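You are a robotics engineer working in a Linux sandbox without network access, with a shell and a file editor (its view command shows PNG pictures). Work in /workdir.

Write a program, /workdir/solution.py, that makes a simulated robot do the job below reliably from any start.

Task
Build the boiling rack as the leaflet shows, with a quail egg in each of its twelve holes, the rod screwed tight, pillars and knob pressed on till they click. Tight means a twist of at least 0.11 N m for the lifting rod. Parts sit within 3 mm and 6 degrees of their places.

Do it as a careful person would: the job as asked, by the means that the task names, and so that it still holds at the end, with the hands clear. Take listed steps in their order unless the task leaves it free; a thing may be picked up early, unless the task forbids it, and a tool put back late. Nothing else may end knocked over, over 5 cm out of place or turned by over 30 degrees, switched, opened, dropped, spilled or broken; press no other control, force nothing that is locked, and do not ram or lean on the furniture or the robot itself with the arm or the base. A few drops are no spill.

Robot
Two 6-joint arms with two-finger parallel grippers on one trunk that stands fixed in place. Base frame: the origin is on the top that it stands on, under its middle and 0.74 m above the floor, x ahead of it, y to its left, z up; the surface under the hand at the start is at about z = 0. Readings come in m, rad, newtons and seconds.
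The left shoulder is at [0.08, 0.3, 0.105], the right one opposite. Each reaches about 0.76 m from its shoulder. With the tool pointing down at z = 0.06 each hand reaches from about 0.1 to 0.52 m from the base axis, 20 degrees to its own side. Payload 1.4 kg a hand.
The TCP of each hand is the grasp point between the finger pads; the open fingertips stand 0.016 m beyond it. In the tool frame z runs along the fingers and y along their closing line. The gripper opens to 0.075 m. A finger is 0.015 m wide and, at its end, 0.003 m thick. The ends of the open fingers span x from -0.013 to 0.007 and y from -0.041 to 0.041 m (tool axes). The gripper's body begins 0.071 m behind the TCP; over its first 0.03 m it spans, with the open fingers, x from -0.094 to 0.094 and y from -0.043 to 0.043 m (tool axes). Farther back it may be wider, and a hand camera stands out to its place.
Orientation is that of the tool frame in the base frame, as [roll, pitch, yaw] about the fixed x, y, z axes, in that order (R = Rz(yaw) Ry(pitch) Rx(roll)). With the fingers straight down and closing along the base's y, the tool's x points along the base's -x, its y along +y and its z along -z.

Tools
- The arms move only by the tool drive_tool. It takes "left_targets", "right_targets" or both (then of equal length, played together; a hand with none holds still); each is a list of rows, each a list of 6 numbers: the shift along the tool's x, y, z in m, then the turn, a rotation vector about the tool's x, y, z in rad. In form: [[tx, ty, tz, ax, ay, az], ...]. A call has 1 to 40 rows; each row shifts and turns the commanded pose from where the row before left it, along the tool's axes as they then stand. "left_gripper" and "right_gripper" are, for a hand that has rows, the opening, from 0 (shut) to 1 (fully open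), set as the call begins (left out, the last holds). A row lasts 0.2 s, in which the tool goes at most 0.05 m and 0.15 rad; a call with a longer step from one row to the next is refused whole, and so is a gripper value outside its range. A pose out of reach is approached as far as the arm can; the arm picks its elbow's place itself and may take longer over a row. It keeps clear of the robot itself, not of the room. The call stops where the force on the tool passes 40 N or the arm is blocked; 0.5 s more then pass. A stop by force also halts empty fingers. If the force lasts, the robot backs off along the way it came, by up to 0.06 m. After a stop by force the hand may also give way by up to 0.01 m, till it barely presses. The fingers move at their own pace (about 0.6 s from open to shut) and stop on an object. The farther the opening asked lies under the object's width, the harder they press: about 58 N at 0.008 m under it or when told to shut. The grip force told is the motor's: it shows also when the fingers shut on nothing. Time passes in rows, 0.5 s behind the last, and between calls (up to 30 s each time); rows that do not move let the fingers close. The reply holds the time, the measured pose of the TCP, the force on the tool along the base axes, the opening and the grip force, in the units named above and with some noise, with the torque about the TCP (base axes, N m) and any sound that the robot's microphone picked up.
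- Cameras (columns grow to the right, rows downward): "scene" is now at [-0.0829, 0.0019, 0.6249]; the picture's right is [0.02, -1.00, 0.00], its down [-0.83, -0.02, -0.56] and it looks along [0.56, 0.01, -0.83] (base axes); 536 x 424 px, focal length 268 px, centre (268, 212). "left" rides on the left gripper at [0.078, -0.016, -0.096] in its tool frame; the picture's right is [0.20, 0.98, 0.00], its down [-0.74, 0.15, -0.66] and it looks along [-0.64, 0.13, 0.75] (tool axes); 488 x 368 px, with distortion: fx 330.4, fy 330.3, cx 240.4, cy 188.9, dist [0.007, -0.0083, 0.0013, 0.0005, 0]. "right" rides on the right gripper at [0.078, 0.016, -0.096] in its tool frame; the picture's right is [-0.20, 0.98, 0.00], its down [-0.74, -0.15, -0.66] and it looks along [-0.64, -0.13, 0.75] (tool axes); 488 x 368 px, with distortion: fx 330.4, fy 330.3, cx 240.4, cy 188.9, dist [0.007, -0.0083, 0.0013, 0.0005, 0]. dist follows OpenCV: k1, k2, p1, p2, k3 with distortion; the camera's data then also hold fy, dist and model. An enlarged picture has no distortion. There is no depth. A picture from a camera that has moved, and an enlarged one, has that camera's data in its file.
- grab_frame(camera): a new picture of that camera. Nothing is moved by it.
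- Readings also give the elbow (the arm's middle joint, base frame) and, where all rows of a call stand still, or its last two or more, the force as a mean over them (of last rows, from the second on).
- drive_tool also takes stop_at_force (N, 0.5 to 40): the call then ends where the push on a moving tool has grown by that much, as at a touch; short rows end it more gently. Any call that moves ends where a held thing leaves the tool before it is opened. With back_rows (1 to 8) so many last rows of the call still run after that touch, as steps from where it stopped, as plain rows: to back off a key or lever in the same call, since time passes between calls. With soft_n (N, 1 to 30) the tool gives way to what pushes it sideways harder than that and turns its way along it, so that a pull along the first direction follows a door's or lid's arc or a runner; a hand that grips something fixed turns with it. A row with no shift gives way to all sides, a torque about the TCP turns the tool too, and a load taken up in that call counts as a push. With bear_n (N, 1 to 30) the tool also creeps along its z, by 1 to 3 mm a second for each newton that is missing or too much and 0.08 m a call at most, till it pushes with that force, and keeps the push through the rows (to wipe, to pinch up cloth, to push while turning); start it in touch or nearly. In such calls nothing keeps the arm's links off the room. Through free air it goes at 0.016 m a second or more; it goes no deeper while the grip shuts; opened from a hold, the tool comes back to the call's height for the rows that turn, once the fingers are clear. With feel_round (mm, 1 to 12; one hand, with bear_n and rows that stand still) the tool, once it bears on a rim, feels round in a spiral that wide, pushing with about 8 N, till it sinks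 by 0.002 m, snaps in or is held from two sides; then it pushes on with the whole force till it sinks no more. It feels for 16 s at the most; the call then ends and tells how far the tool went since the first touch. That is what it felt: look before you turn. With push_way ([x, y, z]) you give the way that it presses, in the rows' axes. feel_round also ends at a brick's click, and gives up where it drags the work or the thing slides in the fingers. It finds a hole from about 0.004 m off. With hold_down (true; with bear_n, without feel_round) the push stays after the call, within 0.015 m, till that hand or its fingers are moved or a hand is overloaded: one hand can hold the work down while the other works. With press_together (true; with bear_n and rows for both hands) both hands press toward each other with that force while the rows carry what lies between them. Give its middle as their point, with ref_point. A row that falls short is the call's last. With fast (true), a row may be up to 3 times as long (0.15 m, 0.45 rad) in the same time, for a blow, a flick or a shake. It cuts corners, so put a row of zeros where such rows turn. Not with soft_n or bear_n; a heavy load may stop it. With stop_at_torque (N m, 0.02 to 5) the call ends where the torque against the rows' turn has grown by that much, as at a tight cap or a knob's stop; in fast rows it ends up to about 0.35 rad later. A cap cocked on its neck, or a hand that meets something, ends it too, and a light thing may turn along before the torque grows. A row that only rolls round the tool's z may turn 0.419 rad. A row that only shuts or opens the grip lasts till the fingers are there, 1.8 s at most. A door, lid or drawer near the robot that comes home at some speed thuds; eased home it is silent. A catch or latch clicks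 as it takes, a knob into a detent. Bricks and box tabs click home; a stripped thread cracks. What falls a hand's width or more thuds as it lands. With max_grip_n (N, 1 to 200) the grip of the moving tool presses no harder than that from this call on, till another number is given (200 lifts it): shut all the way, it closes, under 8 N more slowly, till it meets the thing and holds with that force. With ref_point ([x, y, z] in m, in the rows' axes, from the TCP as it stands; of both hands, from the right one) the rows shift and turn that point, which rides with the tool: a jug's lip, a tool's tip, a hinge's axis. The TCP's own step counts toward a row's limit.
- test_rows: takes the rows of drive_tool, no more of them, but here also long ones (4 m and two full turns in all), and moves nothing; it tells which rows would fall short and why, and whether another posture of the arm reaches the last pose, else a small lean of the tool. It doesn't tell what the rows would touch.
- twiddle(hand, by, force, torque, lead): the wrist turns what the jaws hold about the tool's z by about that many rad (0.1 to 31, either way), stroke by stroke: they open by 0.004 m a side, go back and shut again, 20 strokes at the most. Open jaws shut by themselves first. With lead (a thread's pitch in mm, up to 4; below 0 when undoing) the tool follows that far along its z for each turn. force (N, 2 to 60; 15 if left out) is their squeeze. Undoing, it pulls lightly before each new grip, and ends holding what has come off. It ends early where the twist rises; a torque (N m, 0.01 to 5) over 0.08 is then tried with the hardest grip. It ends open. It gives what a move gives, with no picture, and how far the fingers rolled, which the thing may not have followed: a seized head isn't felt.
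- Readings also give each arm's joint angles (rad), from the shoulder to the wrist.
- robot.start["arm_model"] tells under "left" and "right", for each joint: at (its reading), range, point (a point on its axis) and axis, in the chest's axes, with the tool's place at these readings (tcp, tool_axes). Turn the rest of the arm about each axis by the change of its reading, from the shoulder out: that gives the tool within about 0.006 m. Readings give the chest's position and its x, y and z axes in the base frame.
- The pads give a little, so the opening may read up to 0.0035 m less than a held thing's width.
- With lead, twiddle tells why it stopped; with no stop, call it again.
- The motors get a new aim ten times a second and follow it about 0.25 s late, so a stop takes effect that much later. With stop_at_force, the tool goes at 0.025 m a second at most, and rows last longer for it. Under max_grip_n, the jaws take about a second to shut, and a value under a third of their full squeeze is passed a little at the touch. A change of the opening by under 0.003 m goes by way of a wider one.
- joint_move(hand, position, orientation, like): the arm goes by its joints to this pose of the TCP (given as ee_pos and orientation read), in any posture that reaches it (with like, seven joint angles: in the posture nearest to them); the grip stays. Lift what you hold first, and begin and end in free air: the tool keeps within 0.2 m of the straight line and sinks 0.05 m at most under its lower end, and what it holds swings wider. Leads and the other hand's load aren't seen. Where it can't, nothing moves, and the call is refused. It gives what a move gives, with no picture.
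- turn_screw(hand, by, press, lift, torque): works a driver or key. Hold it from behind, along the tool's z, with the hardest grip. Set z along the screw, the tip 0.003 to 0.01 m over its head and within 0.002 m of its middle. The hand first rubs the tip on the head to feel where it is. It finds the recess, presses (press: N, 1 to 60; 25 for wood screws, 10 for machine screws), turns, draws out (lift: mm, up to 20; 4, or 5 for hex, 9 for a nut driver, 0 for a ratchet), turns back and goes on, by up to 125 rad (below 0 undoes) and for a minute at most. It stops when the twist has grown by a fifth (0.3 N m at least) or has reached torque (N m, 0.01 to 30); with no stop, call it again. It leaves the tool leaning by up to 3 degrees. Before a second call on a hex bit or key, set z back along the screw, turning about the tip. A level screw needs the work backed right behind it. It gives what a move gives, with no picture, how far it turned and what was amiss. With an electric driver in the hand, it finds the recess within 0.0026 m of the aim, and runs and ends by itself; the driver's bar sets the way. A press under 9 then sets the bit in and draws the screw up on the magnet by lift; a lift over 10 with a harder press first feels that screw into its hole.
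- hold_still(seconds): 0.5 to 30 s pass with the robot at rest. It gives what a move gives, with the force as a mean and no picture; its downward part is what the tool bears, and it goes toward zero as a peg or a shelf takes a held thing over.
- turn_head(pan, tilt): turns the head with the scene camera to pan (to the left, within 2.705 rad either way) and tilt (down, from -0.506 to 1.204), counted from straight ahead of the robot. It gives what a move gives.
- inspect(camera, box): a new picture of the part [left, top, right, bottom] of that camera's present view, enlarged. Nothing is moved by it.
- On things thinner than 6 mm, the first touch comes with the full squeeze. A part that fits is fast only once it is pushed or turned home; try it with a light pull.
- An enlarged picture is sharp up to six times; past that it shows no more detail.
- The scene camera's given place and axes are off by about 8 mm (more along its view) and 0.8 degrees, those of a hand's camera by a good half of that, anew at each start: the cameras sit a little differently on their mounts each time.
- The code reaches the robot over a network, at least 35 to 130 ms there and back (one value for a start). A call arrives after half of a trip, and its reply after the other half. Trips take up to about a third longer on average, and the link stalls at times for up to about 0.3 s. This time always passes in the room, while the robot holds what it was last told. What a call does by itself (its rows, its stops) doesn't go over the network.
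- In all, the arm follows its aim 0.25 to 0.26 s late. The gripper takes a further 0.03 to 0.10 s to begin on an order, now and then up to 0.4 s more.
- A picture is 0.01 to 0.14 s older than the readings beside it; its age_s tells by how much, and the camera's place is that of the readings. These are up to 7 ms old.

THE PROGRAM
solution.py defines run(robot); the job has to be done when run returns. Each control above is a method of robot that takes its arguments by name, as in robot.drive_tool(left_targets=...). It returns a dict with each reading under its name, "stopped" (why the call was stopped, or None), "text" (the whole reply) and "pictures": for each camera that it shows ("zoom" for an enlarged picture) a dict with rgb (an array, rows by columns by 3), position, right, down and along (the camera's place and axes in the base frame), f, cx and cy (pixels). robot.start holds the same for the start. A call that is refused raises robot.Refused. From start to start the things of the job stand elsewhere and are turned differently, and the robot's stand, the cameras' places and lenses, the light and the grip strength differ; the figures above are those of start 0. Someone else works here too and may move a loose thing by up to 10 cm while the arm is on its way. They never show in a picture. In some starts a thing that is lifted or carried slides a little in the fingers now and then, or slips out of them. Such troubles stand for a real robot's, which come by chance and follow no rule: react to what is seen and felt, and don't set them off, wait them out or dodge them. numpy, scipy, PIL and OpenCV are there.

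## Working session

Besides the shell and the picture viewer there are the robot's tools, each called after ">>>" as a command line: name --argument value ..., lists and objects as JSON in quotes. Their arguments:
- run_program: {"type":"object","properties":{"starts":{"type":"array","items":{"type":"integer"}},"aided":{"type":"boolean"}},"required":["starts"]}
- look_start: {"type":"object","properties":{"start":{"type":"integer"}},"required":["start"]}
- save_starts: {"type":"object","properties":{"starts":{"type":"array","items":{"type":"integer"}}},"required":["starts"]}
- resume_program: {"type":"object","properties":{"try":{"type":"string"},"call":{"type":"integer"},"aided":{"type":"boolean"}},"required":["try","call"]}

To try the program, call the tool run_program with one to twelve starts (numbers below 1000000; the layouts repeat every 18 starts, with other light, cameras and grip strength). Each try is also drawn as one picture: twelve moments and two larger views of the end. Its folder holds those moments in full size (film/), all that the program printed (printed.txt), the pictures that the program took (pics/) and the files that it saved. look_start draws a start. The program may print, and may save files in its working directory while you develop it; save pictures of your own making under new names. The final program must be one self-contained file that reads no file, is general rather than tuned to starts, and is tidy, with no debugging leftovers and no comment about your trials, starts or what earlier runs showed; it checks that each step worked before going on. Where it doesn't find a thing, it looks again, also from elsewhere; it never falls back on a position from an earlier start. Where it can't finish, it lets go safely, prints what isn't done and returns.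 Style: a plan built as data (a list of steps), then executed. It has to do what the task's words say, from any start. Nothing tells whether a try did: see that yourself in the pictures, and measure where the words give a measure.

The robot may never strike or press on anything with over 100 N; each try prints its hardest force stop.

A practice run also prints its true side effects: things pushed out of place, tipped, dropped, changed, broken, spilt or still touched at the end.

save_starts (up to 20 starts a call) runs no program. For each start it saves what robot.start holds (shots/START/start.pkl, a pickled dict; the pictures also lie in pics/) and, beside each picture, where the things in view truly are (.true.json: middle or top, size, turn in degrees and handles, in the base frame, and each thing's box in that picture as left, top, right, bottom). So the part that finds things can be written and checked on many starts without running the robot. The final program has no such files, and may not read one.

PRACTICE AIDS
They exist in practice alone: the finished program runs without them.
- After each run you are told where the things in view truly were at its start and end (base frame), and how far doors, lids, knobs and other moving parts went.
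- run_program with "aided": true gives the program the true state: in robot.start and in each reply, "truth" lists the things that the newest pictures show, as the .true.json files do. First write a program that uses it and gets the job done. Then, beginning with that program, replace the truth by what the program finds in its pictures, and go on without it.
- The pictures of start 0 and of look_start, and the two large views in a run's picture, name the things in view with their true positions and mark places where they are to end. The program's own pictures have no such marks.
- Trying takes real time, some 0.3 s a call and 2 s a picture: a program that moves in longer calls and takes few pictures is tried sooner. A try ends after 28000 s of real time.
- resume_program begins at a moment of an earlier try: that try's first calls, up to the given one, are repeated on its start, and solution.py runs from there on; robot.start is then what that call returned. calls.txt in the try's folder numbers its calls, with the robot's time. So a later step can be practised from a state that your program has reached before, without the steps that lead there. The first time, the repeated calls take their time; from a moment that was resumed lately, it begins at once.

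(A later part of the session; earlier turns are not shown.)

View /tmp/m.png

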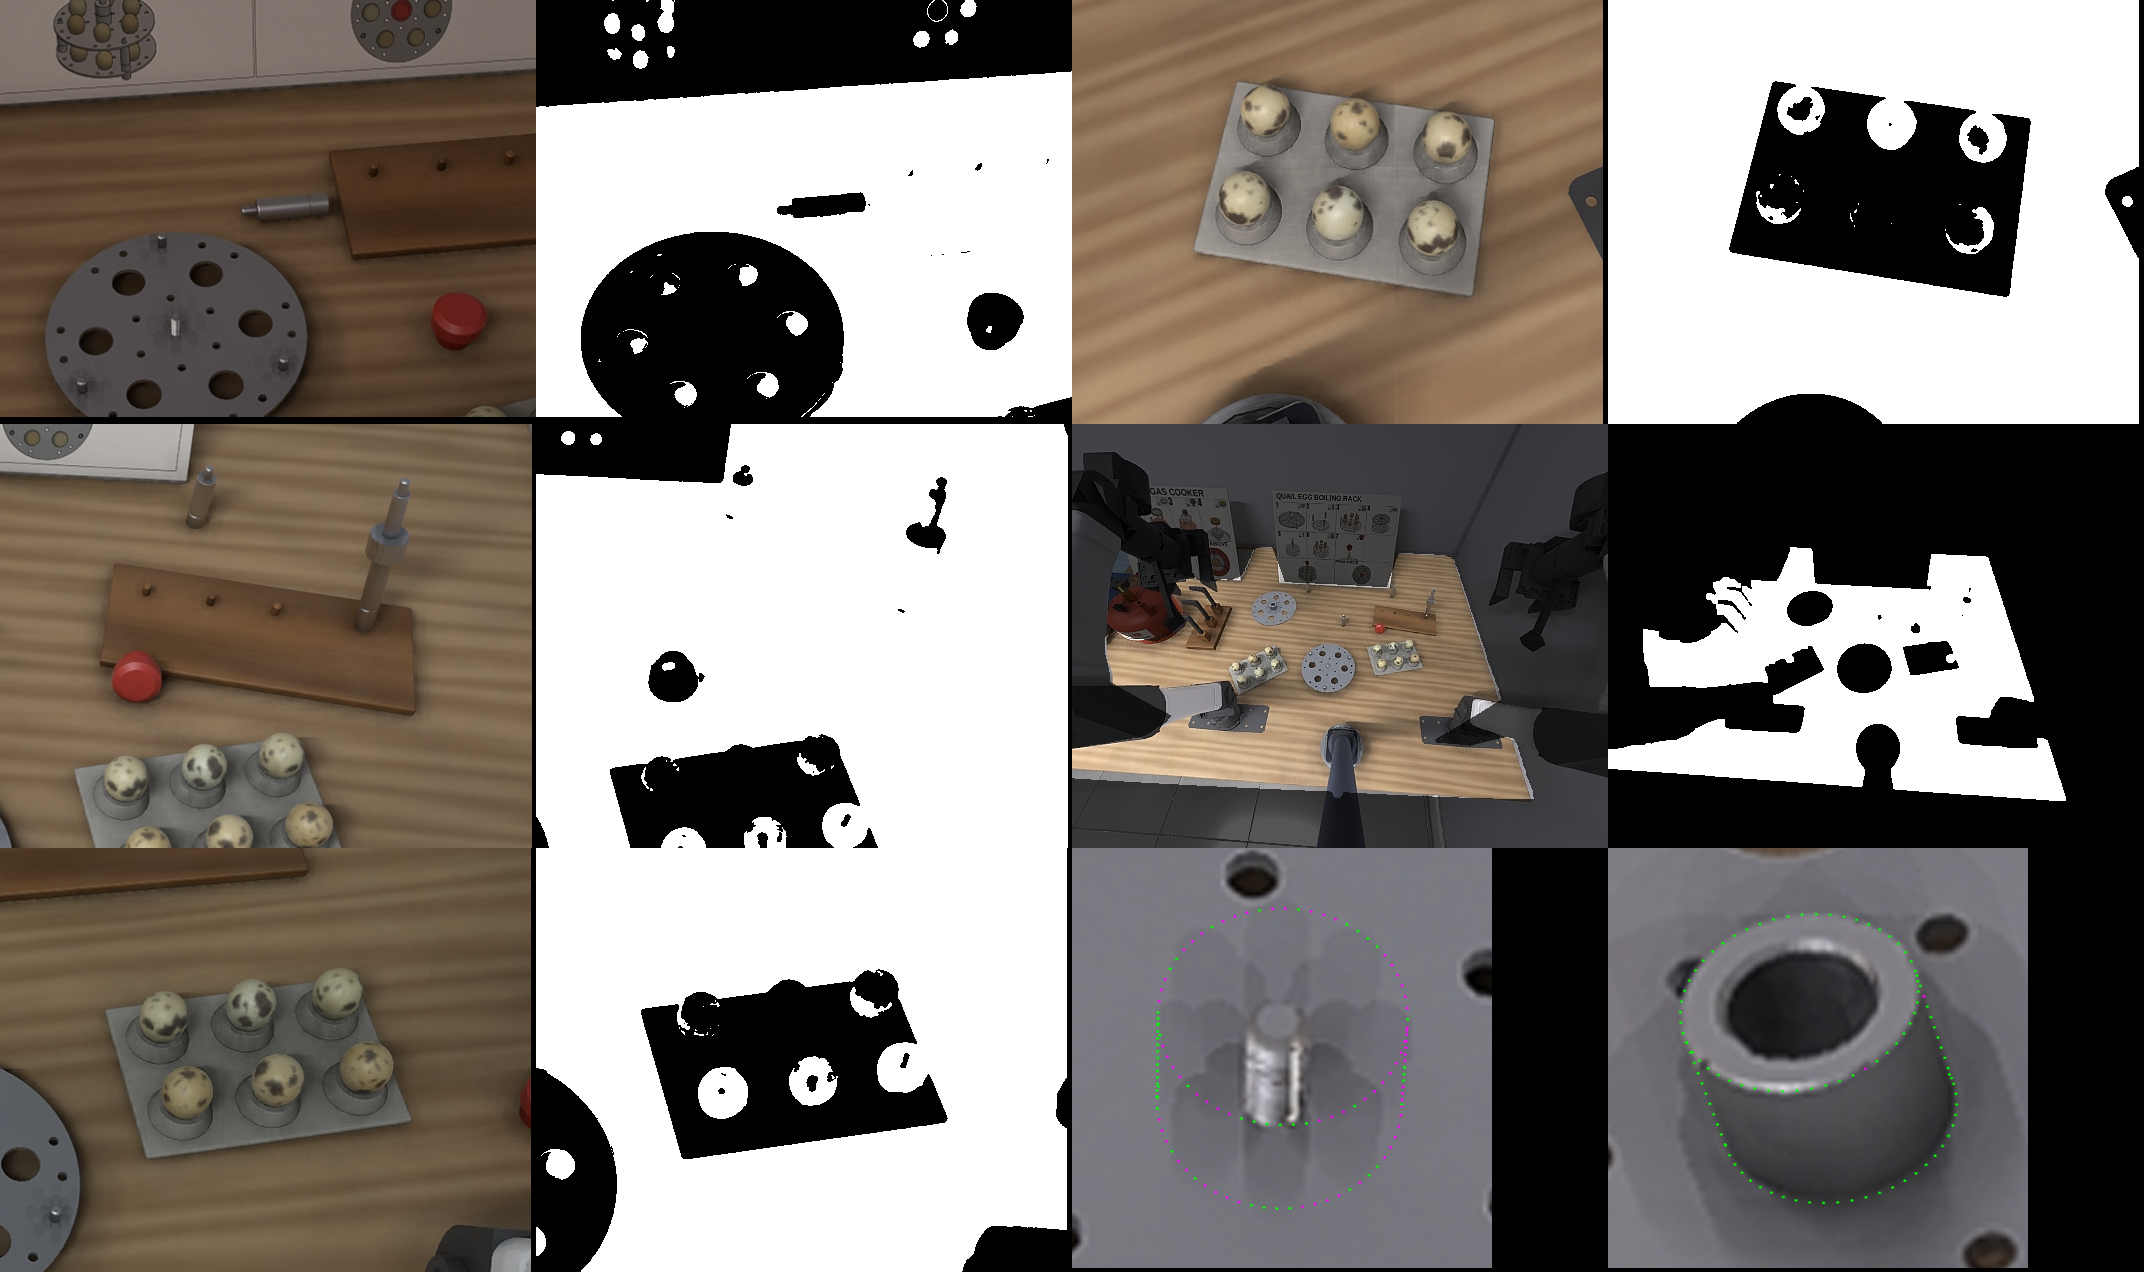

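```bash
cd /workdir && wc -l src/* && cat tools/build.sh
```

```text
   97 src/10_geometry.py
  148 src/20_shapes.py
  292 src/30_vision.py
  244 src/40_arm.py
  261 src/50_room.py
  109 src/60_moves.py
  420 src/70_hands.py
  122 src/80_steps.py
 1693 total
#!/bin/bash
# build.sh            -> clean solution.py (dbg lines stripped)
# build.sh dev [exp]  -> with logging wrapper (and an experiment that overrides run)
cd /workdir
if [ "$1" = dev ]; then cat src/[0-9]*.py $2 tools/logwrap.py > solution.py; else cat src/[0-9]*.py | grep -v '^\s*dbg(' > solution.py; fi
python3 -m py_compile solution.py && wc -l solution.py
```

```bash
cd /workdir && cat src/10* src/20* src/30*
```

```text
"""Builds the quail egg boiling rack: pillars, six eggs, upper tier, rod, six eggs, knob.

The hole pattern of the rack's plates serves as a gauge. It levels the head camera, calibrates both
arms, and tells where a hand is while it sets a part in. Lengths are in metres, poses are 4x4 matrices.
"""
from collections import namedtuple
from functools import cached_property

import cv2
import numpy as np
from numpy.linalg import inv, norm
from scipy.ndimage import median_filter
from scipy.optimize import least_squares, linear_sum_assignment
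from scipy.spatial import cKDTree
from scipy.spatial.transform import Rotation

MM = 0.001
DEG = np.pi / 180
UP = np.array([0.0, 0.0, 1.0])


class Trouble(Exception):
    """A step did not work this time."""


# ---------------------------------------------------------------- geometry

def rot(vector):
    return cv2.Rodrigues(np.array(vector, float))[0]


def rotvec(matrix):
    return Rotation.from_matrix(matrix).as_rotvec()


def pose(shift=(0, 0, 0), turn=(0, 0, 0)):
    T = np.eye(4)
    T[:3, :3], T[:3, 3] = rot(turn), shift
    return T


def apply(T, points):
    return np.asarray(points) @ T[:3, :3].T + T[:3, 3]


def moved(T, shift=(0, 0, 0), turn=(0, 0, 0)):
    """T shifted, and turned about its own origin, along the outer frame's axes."""
    out = T.copy()
    out[:3, :3] = rot(turn) @ T[:3, :3]
    out[:3, 3] += shift
    return out


def turned_about(point, angle):
    """A turn round the upright through point."""
    return pose(point, UP * angle) @ pose(-point)


def between(A, B):
    """The shift and turn that take pose A to pose B."""
    return np.r_[B[:3, 3] - A[:3, 3], rotvec(B[:3, :3] @ A[:3, :3].T)]


def unit(v):
    return v / np.maximum(norm(v, axis=-1, keepdims=True), 1e-12)


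def ring(radius, angles, z=0.0):
    return np.stack(np.broadcast_arrays(radius * np.cos(angles), radius * np.sin(angles), z), -1)


def around(count):
    return np.arange(count) * 2 * np.pi / count


def heading(v):
    return np.arctan2(v[1], v[0])


def wrapped(angle):
    return (angle + np.pi) % (2 * np.pi) - np.pi


def tilt(T):
    return np.arccos(np.clip(T[2, 2], -1, 1))


def along(origin, axis):
    """A pose at origin whose z points along axis."""
    swing = np.cross(UP, axis) + [1e-9, 0, 0]
    return pose(origin, unit(swing) * np.arctan2(norm(swing), axis[2]))


def levelled(T, z):
    return pose([T[0, 3], T[1, 3], z], UP * heading(T[:, 0]))


# ---------------------------------------------------------------- the shapes of the parts

class Turned:
    """A solid of revolution about z, given as (radius, height) corners in mm from the foot up."""

    def __init__(self, name, profile):
        self.name = name
        self.r, self.z = np.array(profile, float).T * MM
        self.height, self.radius = self.z[-1], self.r.max()

    def radius_at(self, z):
        return np.interp(z, self.z + np.arange(len(self.z)) * 1e-9, self.r)

    def contains(self, points, margin=0.0):
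        z = points[..., 2]
        return ((z > self.z[0] - margin) & (z < self.height + margin)
                & (np.hypot(points[..., 0], points[..., 1]) < self.radius_at(z) + margin))

    def edges(self, eye, step):
        """Points on the outline and on the creases as seen from eye, and the edges' directions there."""
        points, ways = [], []
        for r0, z0, r1, z1 in zip(self.r, self.z, self.r[1:], self.z[1:]):
            if z1 - z0 < 1e-6:
                continue
            cosine = (r0 + (r1 - r0) / (z1 - z0) * (eye[2] - z0)) / max(np.hypot(*eye[:2]), 1e-9)
            count = int((z1 - z0) / step)
            for side in (-1, 1) if abs(cosine) < 1 and count else ():
                angle = heading(eye) + side * np.arccos(cosine)
                low, high = ring(r0, angle, z0), ring(r1, angle, z1)
                points.append(low + np.outer((np.arange(count) + 0.5) / count, high - low))
                ways.append(np.tile(unit(high - low), (count, 1)))
        for r, z in zip(self.r, self.z):
            angles = around(int(2 * np.pi * r / step) + 1)
            points.append(ring(r, angles, z))
            ways.append(ring(1, angles + np.pi / 2))
        points, ways = np.vstack(points), np.vstack(ways)
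        seen = ~self.contains(sight_lines(points, eye, 0.7 * MM, 60), -0.1 * MM).any(1)
        return points[seen], ways[seen]

    @cached_property
    def cloud(self):
        levels = np.linspace(self.z[0], self.height, int((self.height - self.z[0]) / (6 * MM)) + 2)
        return np.vstack([ring(self.radius_at(z), around(10), z) for z in levels])


class Egg(Turned):
    """An egg on its pointed end: an ellipsoid that tapers toward the foot."""

    def __init__(self, name, radius, height, taper):
        up = np.sin(np.linspace(-np.pi / 2, np.pi / 2, 121))
        super().__init__(name, np.c_[radius * np.sqrt(1 - up ** 2) * (1 + taper * up), height / 2 * (1 + up)])
        self.facing = np.arctan2(-np.gradient(self.r), np.gradient(self.z))

    def surface(self, normals):
        r, z = (np.interp(np.arcsin(normals[:, 2]), self.facing, values) for values in (self.r, self.z))
        return ring(r, heading(normals.T), z)

    def edges(self, eye, step):
        sight = eye - UP * self.height / 2
        outward = apply(along([0, 0, 0], unit(sight)), ring(1, around(int(2 * np.pi * self.radius / step))))
        return self.surface(unit(outward + sight * self.radius / (sight @ sight))), np.cross(unit(sight), outward)


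class Plate:
    """A perforated disc of the rack, with its origin in the middle of its upper face."""
    radius, thickness, height = 78 * MM, 3 * MM, 0.0

    def __init__(self, name, more_holes, bosses):
        self.name, self.bosses = name, bosses
        six = around(6)
        drains = np.vstack([ring(26 * MM, six + 30 * DEG), ring(69 * MM, six - 9 * DEG), ring(69 * MM, six + 9 * DEG)])
        self.holes = [(p, 10.5 * MM) for p in EGG_HOLES] + [(p, 2.75 * MM) for p in drains] + more_holes

    def contains(self, points, margin=0.0):
        z = points[..., 2]
        inside = (z < 0) & (z > -self.thickness - margin) & (norm(points[..., :2], axis=-1) < self.radius + margin)
        for place, boss in self.bosses:
            inside |= boss.contains(points - place, margin)
        return inside

    def edges(self, eye, step):
        """Points on the rims of the holes and of the disc; seen from above, the metal lies right of each way."""
        points, ways = [], []
        for centre, radius in self.holes + [(np.zeros(3), -self.radius)]:
            angles = around(60 if radius < 0 else max(10, int(2 * np.pi * radius / max(step, 2 * MM))))
            points.append(centre + ring(radius, angles))
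            ways.append(ring(1, angles + np.pi / 2))
        points, ways = np.vstack(points), np.vstack(ways)
        seen = ~self.contains(sight_lines(points, eye, 2 * MM, 25), 0.5 * MM).any(1)
        return points[seen], ways[seen]

    @cached_property
    def cloud(self):
        disc = [ring(r, around(int(r / (1.3 * MM))), z) for r in np.linspace(13 * MM, self.radius, 6)
                for z in (0, -self.thickness)]
        return np.vstack(disc + [place + boss.cloud for place, boss in self.bosses])


def sight_lines(points, eye, step, count):
    """For each point, count samples on its way toward the eye."""
    return points[:, None] + unit(eye - points)[:, None] * (np.arange(1, count + 1) * step)[:, None]


def hand_distance(points, width, side):
    """Roughly how far points in the tool frame are from the fingers, the gripper's body and its camera."""
    x, y, z = np.moveaxis(points, -1, 0) / MM
    levels = [-70, -55, -40, -20, -5, 16]
    back = np.interp(z, levels, [-97, -97, -58, -38, -25, -4])
    inner = np.interp(z, levels, [5, 4.5, 3.5, 2.3, 1.2, 0]) + width / MM / 2
    outer = np.interp(z, levels, [30, 30, 24, 15, 9, 3]) + width / MM / 2

    def outside(*gaps):
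        gaps = np.array(gaps)
        return norm(np.maximum(gaps, 0), axis=0) + np.minimum(gaps.max(0), 0)

    finger = outside(np.maximum(x - 6.5, 0.7 * (back - x)), np.maximum(inner - abs(y), abs(y) - outer),
                     abs(z + 27) - 43)
    body = outside(abs(x + 44) - 52, abs(y) - 45, abs(z + 80) - 15)
    wrist = outside(np.hypot(x + 44, y) - 40, abs(z + 150) - 55)
    bar = outside(abs(x - 30) - 55, abs(y + 10 * side) - 16, abs(z + 122) - 18)
    camera = norm([x - 87, y + 18 * side, z + 107], axis=0) - 23
    return np.min([finger, body, wrist, bar, camera], 0) * MM


EGG_HOLES = ring(48 * MM, around(6))
PEG_PLACES = ring(68 * MM, around(3) + 90 * DEG)
PEG = Turned("peg", [(3, 0), (3, 9), (2, 10)])
STUD = Turned("stud", [(3, 0), (3, 15), (2, 16)])
HUB = Turned("hub", [(12, 0), (12, 16.7)])
BASE = Plate("base", [], [(place, PEG) for place in PEG_PLACES] + [(np.zeros(3), STUD)])
TIER = Plate("upper tier", [(place, 3.9 * MM) for place in PEG_PLACES], [(np.zeros(3), HUB)])
PILLAR = Turned("pillar", [(7, 0), (7, 11), (7, 46), (3, 46), (3, 55), (2, 56)])
ROD = Turned("rod", [(6.5, 0), (6.5, 19), (6.5, 66), (12, 66), (12, 82), (5, 82), (5, 115), (3, 115), (3, 124), (2, 125)])
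KNOB = Turned("knob", [(11, 0), (11, 14), (16, 14), (16, 23), (12, 26)])
EGG = Egg("egg", 13.24, 33.6, 0.135)
CUP = Turned("cup", [(19, -6), (15, 8)])  # of the egg holder, from its egg's foot

BASE_TOP = 15 * MM  # heights over the table
BOARD_TOP = 8 * MM
EGG_IN_CUP = 5.7 * MM

EGG_SEATS = EGG_HOLES - UP * 8 * MM  # places of a part's origin on the part that holds it
TIER_SEAT = UP * 49 * MM
KNOB_SEAT = UP * 115 * MM
EGG_PLACES = np.vstack([EGG_SEATS, EGG_SEATS + TIER_SEAT])
THREAD, PITCH, TIGHT = 5.5 * MM, 1 * MM, 0.11


# ---------------------------------------------------------------- pictures

class View:
    """A picture, and the pose T of its camera in the room."""

    def __init__(self, camera, picture, T=None):
        self.camera, self.picture, self.rgb = camera, picture, picture["rgb"]
        self.size = np.array(self.rgb.shape[1::-1])
        self.focal = np.array([picture["f"], picture.get("fy", picture["f"])])
        self.centre = np.array([picture["cx"], picture["cy"]]) - 0.5
        self.distortion = picture.get("dist", [0] * 5)
        self.told = pose(picture["position"], rotvec(np.c_[picture["right"], picture["down"], picture["along"]]))
        self.T = self.told if T is None else T

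    @property
    def eye(self):
        return self.T[:3, 3]

    def project(self, points):
        local = (np.asarray(points) - self.eye) @ self.T[:3, :3]
        x, y = np.moveaxis(np.clip(local[..., :2] / np.maximum(local[..., 2:], 1e-3), -1.5, 1.5), -1, 0)
        k1, k2, p1, p2, k3 = self.distortion
        r2 = x * x + y * y
        gain = 1 + r2 * (k1 + r2 * (k2 + r2 * k3))
        bent = [x * gain + 2 * p1 * x * y + p2 * (r2 + 2 * x * x), y * gain + p1 * (r2 + 2 * y * y) + 2 * p2 * x * y]
        return np.stack(bent, -1) * self.focal + self.centre

    def on_level(self, pixels, z):
        """Where the rays of these pixels meet the level plane at height z."""
        flat = (np.asarray(pixels) - self.centre) / self.focal
        rays = np.concatenate([flat, np.ones_like(flat[..., :1])], -1) @ self.T[:3, :3].T
        return self.eye + rays * (z - self.eye[2]) / np.minimum(rays[..., 2:], -1e-3)

    def ground(self):
        """For each pixel, its place on the table."""
        return self.on_level(np.moveaxis(np.indices(self.size[::-1])[::-1], 0, -1), 0.0)

    def shows(self, pixels, border=3):
        return np.all((pixels > border) & (pixels < self.size - 1 - border), -1)

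    def scale(self, point):
        """Pixels a metre at this point."""
        return self.focal[0] / max((point - self.eye) @ self.T[:3, 2], 1e-3)

    def reduced(self, factor):
        """This view with fewer pixels."""
        factor = min(factor, 1)
        scaled = {key: self.picture[key] * factor for key in ("f", "fy", "cx", "cy") if key in self.picture}
        rgb = cv2.resize(self.rgb, None, fx=factor, fy=factor, interpolation=cv2.INTER_AREA)
        return View(self.camera, {**self.picture, **scaled, "rgb": rgb}, self.T)

    @cached_property
    def smooth(self):
        return cv2.GaussianBlur(self.rgb.astype(np.float32), (0, 0), 0.7)

    @cached_property
    def blueness(self):
        return (self.smooth[..., 2] + 2) / (self.smooth[..., 0] + 4)

    @cached_property
    def wood_blueness(self):
        wood = (self.blueness < 0.72) & (self.smooth[..., 0] > 50) & (self.smooth[..., 0] < 245)
        return float(np.median(self.blueness[wood])) if wood.sum() > 500 else 0.48

    @cached_property
    def wood(self):
        red, green = self.smooth[..., 0], self.smooth[..., 1]
        plain = (self.blueness < self.wood_blueness + 0.14) & (green > 0.5 * red) & (red > 35)
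        return (plain | (red > 245) & (green > 170) & (self.blueness < 0.85)).astype(np.float32)

    @cached_property
    def greyness(self):
        """Near zero on wood in any light, high on metal."""
        return self.smooth[..., 2] - self.wood_blueness * self.smooth[..., 0]

    @cached_property
    def edge_maps(self):
        """For eight directions: how clearly each pixel lies on a sharp edge across that direction."""
        fine = np.log(self.smooth + 25)
        fine -= cv2.GaussianBlur(fine, (0, 0), 2.5)
        gx, gy = cv2.Sobel(fine, -1, 1, 0) / 8, cv2.Sobel(fine, -1, 0, 1) / 8
        across = np.array([norm(gx * np.float32(np.cos(a)) + gy * np.float32(np.sin(a)), axis=-1)
                           for a in around(16)[:8]])
        lengthwise = np.roll(across, 4, 0)
        return (across - lengthwise) / (across + lengthwise + 0.02)


def grab(robot, camera, T=None):
    return View(camera, robot.grab_frame(camera=camera)["pictures"][camera], T)


def zoom(robot, view, corner, size):
    """A new, enlarged picture of a part of the view."""
    box = np.round(np.r_[corner, corner + size]).astype(int).tolist()
    return View(view.camera, robot.inspect(camera=view.camera, box=box)["pictures"]["zoom"], view.T)


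def enlarge(robot, view, point, radius):
    """A new, enlarged picture of what lies within radius of point."""
    size = view.size * np.clip(2 * radius * view.scale(point) / view.size[1], 1 / 6, 0.95)
    return zoom(robot, view, np.clip(view.project(point) - size / 2, 0, view.size - size), size)


def sample(image, pixels):
    pixels = np.asarray(pixels, np.float32)
    grid = pixels.reshape(-1, pixels.shape[-2], 2)
    found = cv2.remap(image, grid[..., 0], grid[..., 1], cv2.INTER_CUBIC, borderMode=cv2.BORDER_REPLICATE)
    return found.reshape(pixels.shape[:-1] + image.shape[2:])


class Outline:
    """The edges of a shape that a view shows, given things that may hide them."""

    def __init__(self, view, shape, T, covers=(), spacing=3):
        self.view, self.shape = view, shape
        points, ways = shape.edges(apply(inv(T), view.eye), max(spacing / view.scale(T[:3, 3]), 0.5 * MM))
        seen = view.shows(view.project(apply(T, points)))
        lines = sight_lines(apply(T, points), view.eye, 2 * MM, 110) if covers else None
        for cover in covers:
            seen[seen] &= ~cover(lines[seen]).any(1)
        self.points, self.ways = points[seen], ways[seen]

    def pixels(self, T):
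        return self.view.project(apply(T, self.points))

    def normals(self, T):
        way = unit(self.view.project(apply(T, self.points + 1e-4 * self.ways)) - self.pixels(T))
        return np.c_[-way[:, 1], way[:, 0]]

    def directions(self, T):
        return np.round(heading(self.normals(T).T) / np.pi * 8).astype(int) % 8

    def score(self, T, shifts):
        """How well the picture's edges agree with the outline, for each of these shifts of the shape."""
        middle = apply(T, self.points.mean(0))
        offsets = self.view.project(middle + shifts) - self.view.project(middle)
        at = np.clip(np.round(self.pixels(T) + offsets[:, None]).astype(int), 0, self.view.size - 1)
        return self.view.edge_maps[self.directions(T), at[..., 1], at[..., 0]].mean(1)

    def search(self, T, reach):
        """The picture's edge next to each point: its pixel, the normal and a weight."""
        pixels, normals = self.pixels(T), self.normals(T)
        steps = np.arange(-reach - 1, reach + 1.01, 0.5)
        line = pixels[:, None] + steps[:, None] * normals[:, None]
        if isinstance(self.shape, Plate):
            profile = sample(self.view.greyness, line)
            slope = (profile[:, 2:] - profile[:, :-2]) / 8
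        else:
            aside = (normals[:, ::-1] * [1, -1])[:, None]
            profile = sum(sample(self.view.smooth, line + k * aside) for k in (-1, 0, 1)) / 3
            slope = norm(profile[:, 2:] - profile[:, :-2], axis=-1) / 8
        steps = steps[2:-2]
        before, here, after = slope[:, :-2], slope[:, 1:-1], slope[:, 2:]
        peaks = np.where((here >= before) & (here >= after) & (here > 0.25), here, 0)
        best = np.arange(len(pixels)), np.argmax(np.sqrt(peaks) * (1 - 0.6 * (steps / reach) ** 2), 1)
        bend = np.minimum(before[best] - 2 * here[best] + after[best], -1e-6)
        offset = steps[best[1]] + 0.25 * np.clip((before[best] - after[best]) / bend, -1, 1)
        return pixels + normals * offset[:, None], normals, np.minimum(peaks[best], 1)


class Fit:
    """Lays a shape's edges on those of one or more views.

    slack gives how far the pose may lie from the expected one: three shifts and three turns, in the
    room's axes. T is the fitted pose, share the part of the edges that was found, count their number.
    """

    def __init__(self, views, shape, T, slack, covers=(), reach=2 * MM, expected=None):
        self.T, self.share, self.count = T, 0.0, 0
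        self.outlines = [o for o in (Outline(v, shape, T, covers) for v in views) if len(o.points) > 8]
        if not self.outlines:
            return
        expected = T if expected is None else expected
        prior = np.r_[1 / np.maximum(slack, 1e-6) ** 2, 30]
        swell = 0.0
        for part in (1, 0.7, 0.45, 0.25, 0, 0):
            reaches = [max(2, round(part * reach * o.view.scale(self.T[:3, 3]))) for o in self.outlines]
            found = [o.search(self.T, r) for o, r in zip(self.outlines, reaches)]
            targets, normals, strength = (np.concatenate(each) for each in zip(*found))
            width = np.repeat(reaches, [len(o.points) for o in self.outlines]) / 4
            for _ in range(4):
                error = np.sum((targets - self.pixels(self.T)) * normals, 1) - swell
                slopes = np.c_[self.slopes(normals), np.full(len(error), float(isinstance(shape, Plate)))]
                weight = strength / (1 + (error / width) ** 2) ** 2
                self.information = slopes.T @ (slopes * weight[:, None]) + np.diag(prior)
                pull = slopes.T @ (weight * error) - prior * np.r_[between(expected, self.T), swell]
                step = np.linalg.solve(self.information, pull)
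                self.T, swell = moved(self.T, step[:3], step[3:6]), swell + step[6]
        self.matched = (strength > 0) & (abs(error) < 0.8)
        self.count, self.share = int(self.matched.sum()), float(self.matched.mean())

    def pixels(self, T):
        return np.vstack([outline.pixels(T) for outline in self.outlines])

    def agreement(self):
        return float(np.mean([outline.score(self.T, np.zeros((1, 3))) for outline in self.outlines] or [0]))

    def slopes(self, normals):
        here = self.pixels(self.T)
        return np.transpose([np.sum((self.pixels(moved(self.T, d[:3], d[3:])) - here) * normals, 1) / 1e-5
                             for d in np.eye(6) * 1e-5])


def slack(across=0.0, up=0.0, tip=0.0, spin=0.0):
    return np.array([across, across, up, tip, tip, spin])


def grid(span, step, first=(1, 0, 0), second=(0, 1, 0)):
    ticks = np.arange(-round(span / step), round(span / step) + 1) * step
    return (ticks[None, :, None] * np.array(first) + ticks[:, None, None] * np.array(second))


def locate(view, shape, T, span, give, covers=()):
    """Fits a shape that lies within span of the pose T, from coarse to fine. give is the fit's slack."""
    coarse = view.reduced(2200 / view.scale(T[:3, 3]))
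    outline, guess = Outline(coarse, shape, T, covers, 2), T
    if len(outline.points) > 8:
        ways = view.T[:3, :2].T if give[2] > 0.5 * MM else np.eye(3)[:2]
        shifts = grid(span, 0.5 * MM, *ways).reshape(-1, 3)
        middle = apply(T, UP * shape.height / 2)
        turned = [turned_about(middle, spin) @ T for spin in np.linspace(-1, 1, 1 + 2 * int(give[5] / 0.04)) * give[5]]
        turn, shift = divmod(np.argmax([outline.score(each, shifts) for each in turned]), len(shifts))
        T = turned[turn]
        guess = moved(T, shifts[shift])
    guess = Fit([coarse], shape, guess, give, covers, 1.3 * MM).T
    return Fit([view], shape, guess, give, covers, 0.5 * MM, expected=moved(T, guess[:3, 3] - T[:3, 3]))


def plate_guesses(view, T, span, scales=(1.0,), count=1):
    """Poses within span of T, in its plane, at which the view shows a disc with six egg holes."""
    cell, half = 2 * MM, 50
    plan = sample(np.sqrt(np.maximum(view.greyness, 0) + 10), view.project(apply(T, grid(span + half * cell, cell))))

    def band(image):
        return cv2.GaussianBlur(image, (0, 0), 1) - cv2.GaussianBlur(image, (0, 0), 4)

    plan, found = band(plan), []
    for scale in scales:
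        for angle in np.arange(-30, 30, 5) * DEG:
            cells = apply(pose(turn=-UP * angle), grid(half * cell, cell)) / scale
            metal = (norm(cells, axis=-1) < Plate.radius) & (norm(cells[:, :, None] - EGG_HOLES, axis=-1).min(-1) > 10.5 * MM)
            match = cv2.matchTemplate(plan, band(metal.astype(np.float32)), cv2.TM_CCORR_NORMED)
            for _ in range(count):
                _, value, _, at = cv2.minMaxLoc(match)
                cv2.circle(match, at, half, 0, -1)
                guess = T @ pose([*(np.array(at) - len(match) // 2) * cell, 0], UP * angle)
                guess[:3, 3] = view.eye + (guess[:3, 3] - view.eye) / scale
                found.append((value, guess))
    return distinct(found, 0.1)[:count]


def distinct(scored, gap):
    """Of (score, pose) pairs, the poses from the best down that keep this gap from every better one."""
    kept = []
    for _, T in sorted(scored, key=lambda pair: -pair[0]):
        if all(norm(T[:3, 3] - other[:3, 3]) > gap for other in kept):
            kept.append(T)
    return kept


class Speckles:
    """The pattern on an egg's shell, which shows how the egg has turned since."""

    def __init__(self, view, T):
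        self.pivot = UP * 0.54 * EGG.height
        flat = grid(0.8, 0.05).reshape(-1, 3)
        flat = flat[norm(flat, axis=1) < 0.8]
        sight = along([0, 0, 0], unit(apply(inv(T), view.eye) - self.pivot))
        self.points = EGG.surface(apply(sight, flat + np.outer(np.sqrt(1 - norm(flat, axis=1) ** 2), UP)))
        self.shades = unit(sample(self.pattern(view, T), view.project(apply(T, self.points))))

    @staticmethod
    def pattern(view, T):
        millimetre = view.scale(T[:3, 3]) * MM
        mask = np.zeros(view.rgb.shape[:2], np.float32)
        cv2.fillConvexPoly(mask, cv2.convexHull(Outline(view, EGG, T).pixels(T).astype(np.int32)), 1)
        mask = cv2.erode(mask, np.ones((5, 5)))
        fine, coarse = (cv2.GaussianBlur(np.log(view.smooth[..., 1] + 10) * mask, (0, 0), width * millimetre)
                        / (cv2.GaussianBlur(mask, (0, 0), width * millimetre) + 1e-6) for width in (0.35, 1.2))
        return np.tanh((fine - coarse) / 0.04) * mask

    def match(self, view, T):
        """The pose T, turned till the pattern agrees best with the view, and how well it agrees."""
        pattern, pivot = self.pattern(view, T), apply(T, self.pivot)
        for span, step in [(20, 4), (3, 1), (0.6, 0.3)]:
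            ticks = np.arange(-span, span + 0.01, step) * DEG
            turns = Rotation.from_rotvec(np.stack(np.meshgrid(ticks, ticks, ticks), -1).reshape(-1, 3))
            spokes = (apply(T, self.points) - pivot) @ turns.inv().as_matrix()
            agreement = unit(sample(pattern, view.project(pivot + spokes))) @ self.shades
            T = pose(pivot, turns[np.argmax(agreement)].as_rotvec()) @ pose(-pivot) @ T
        return T, agreement.max()
```

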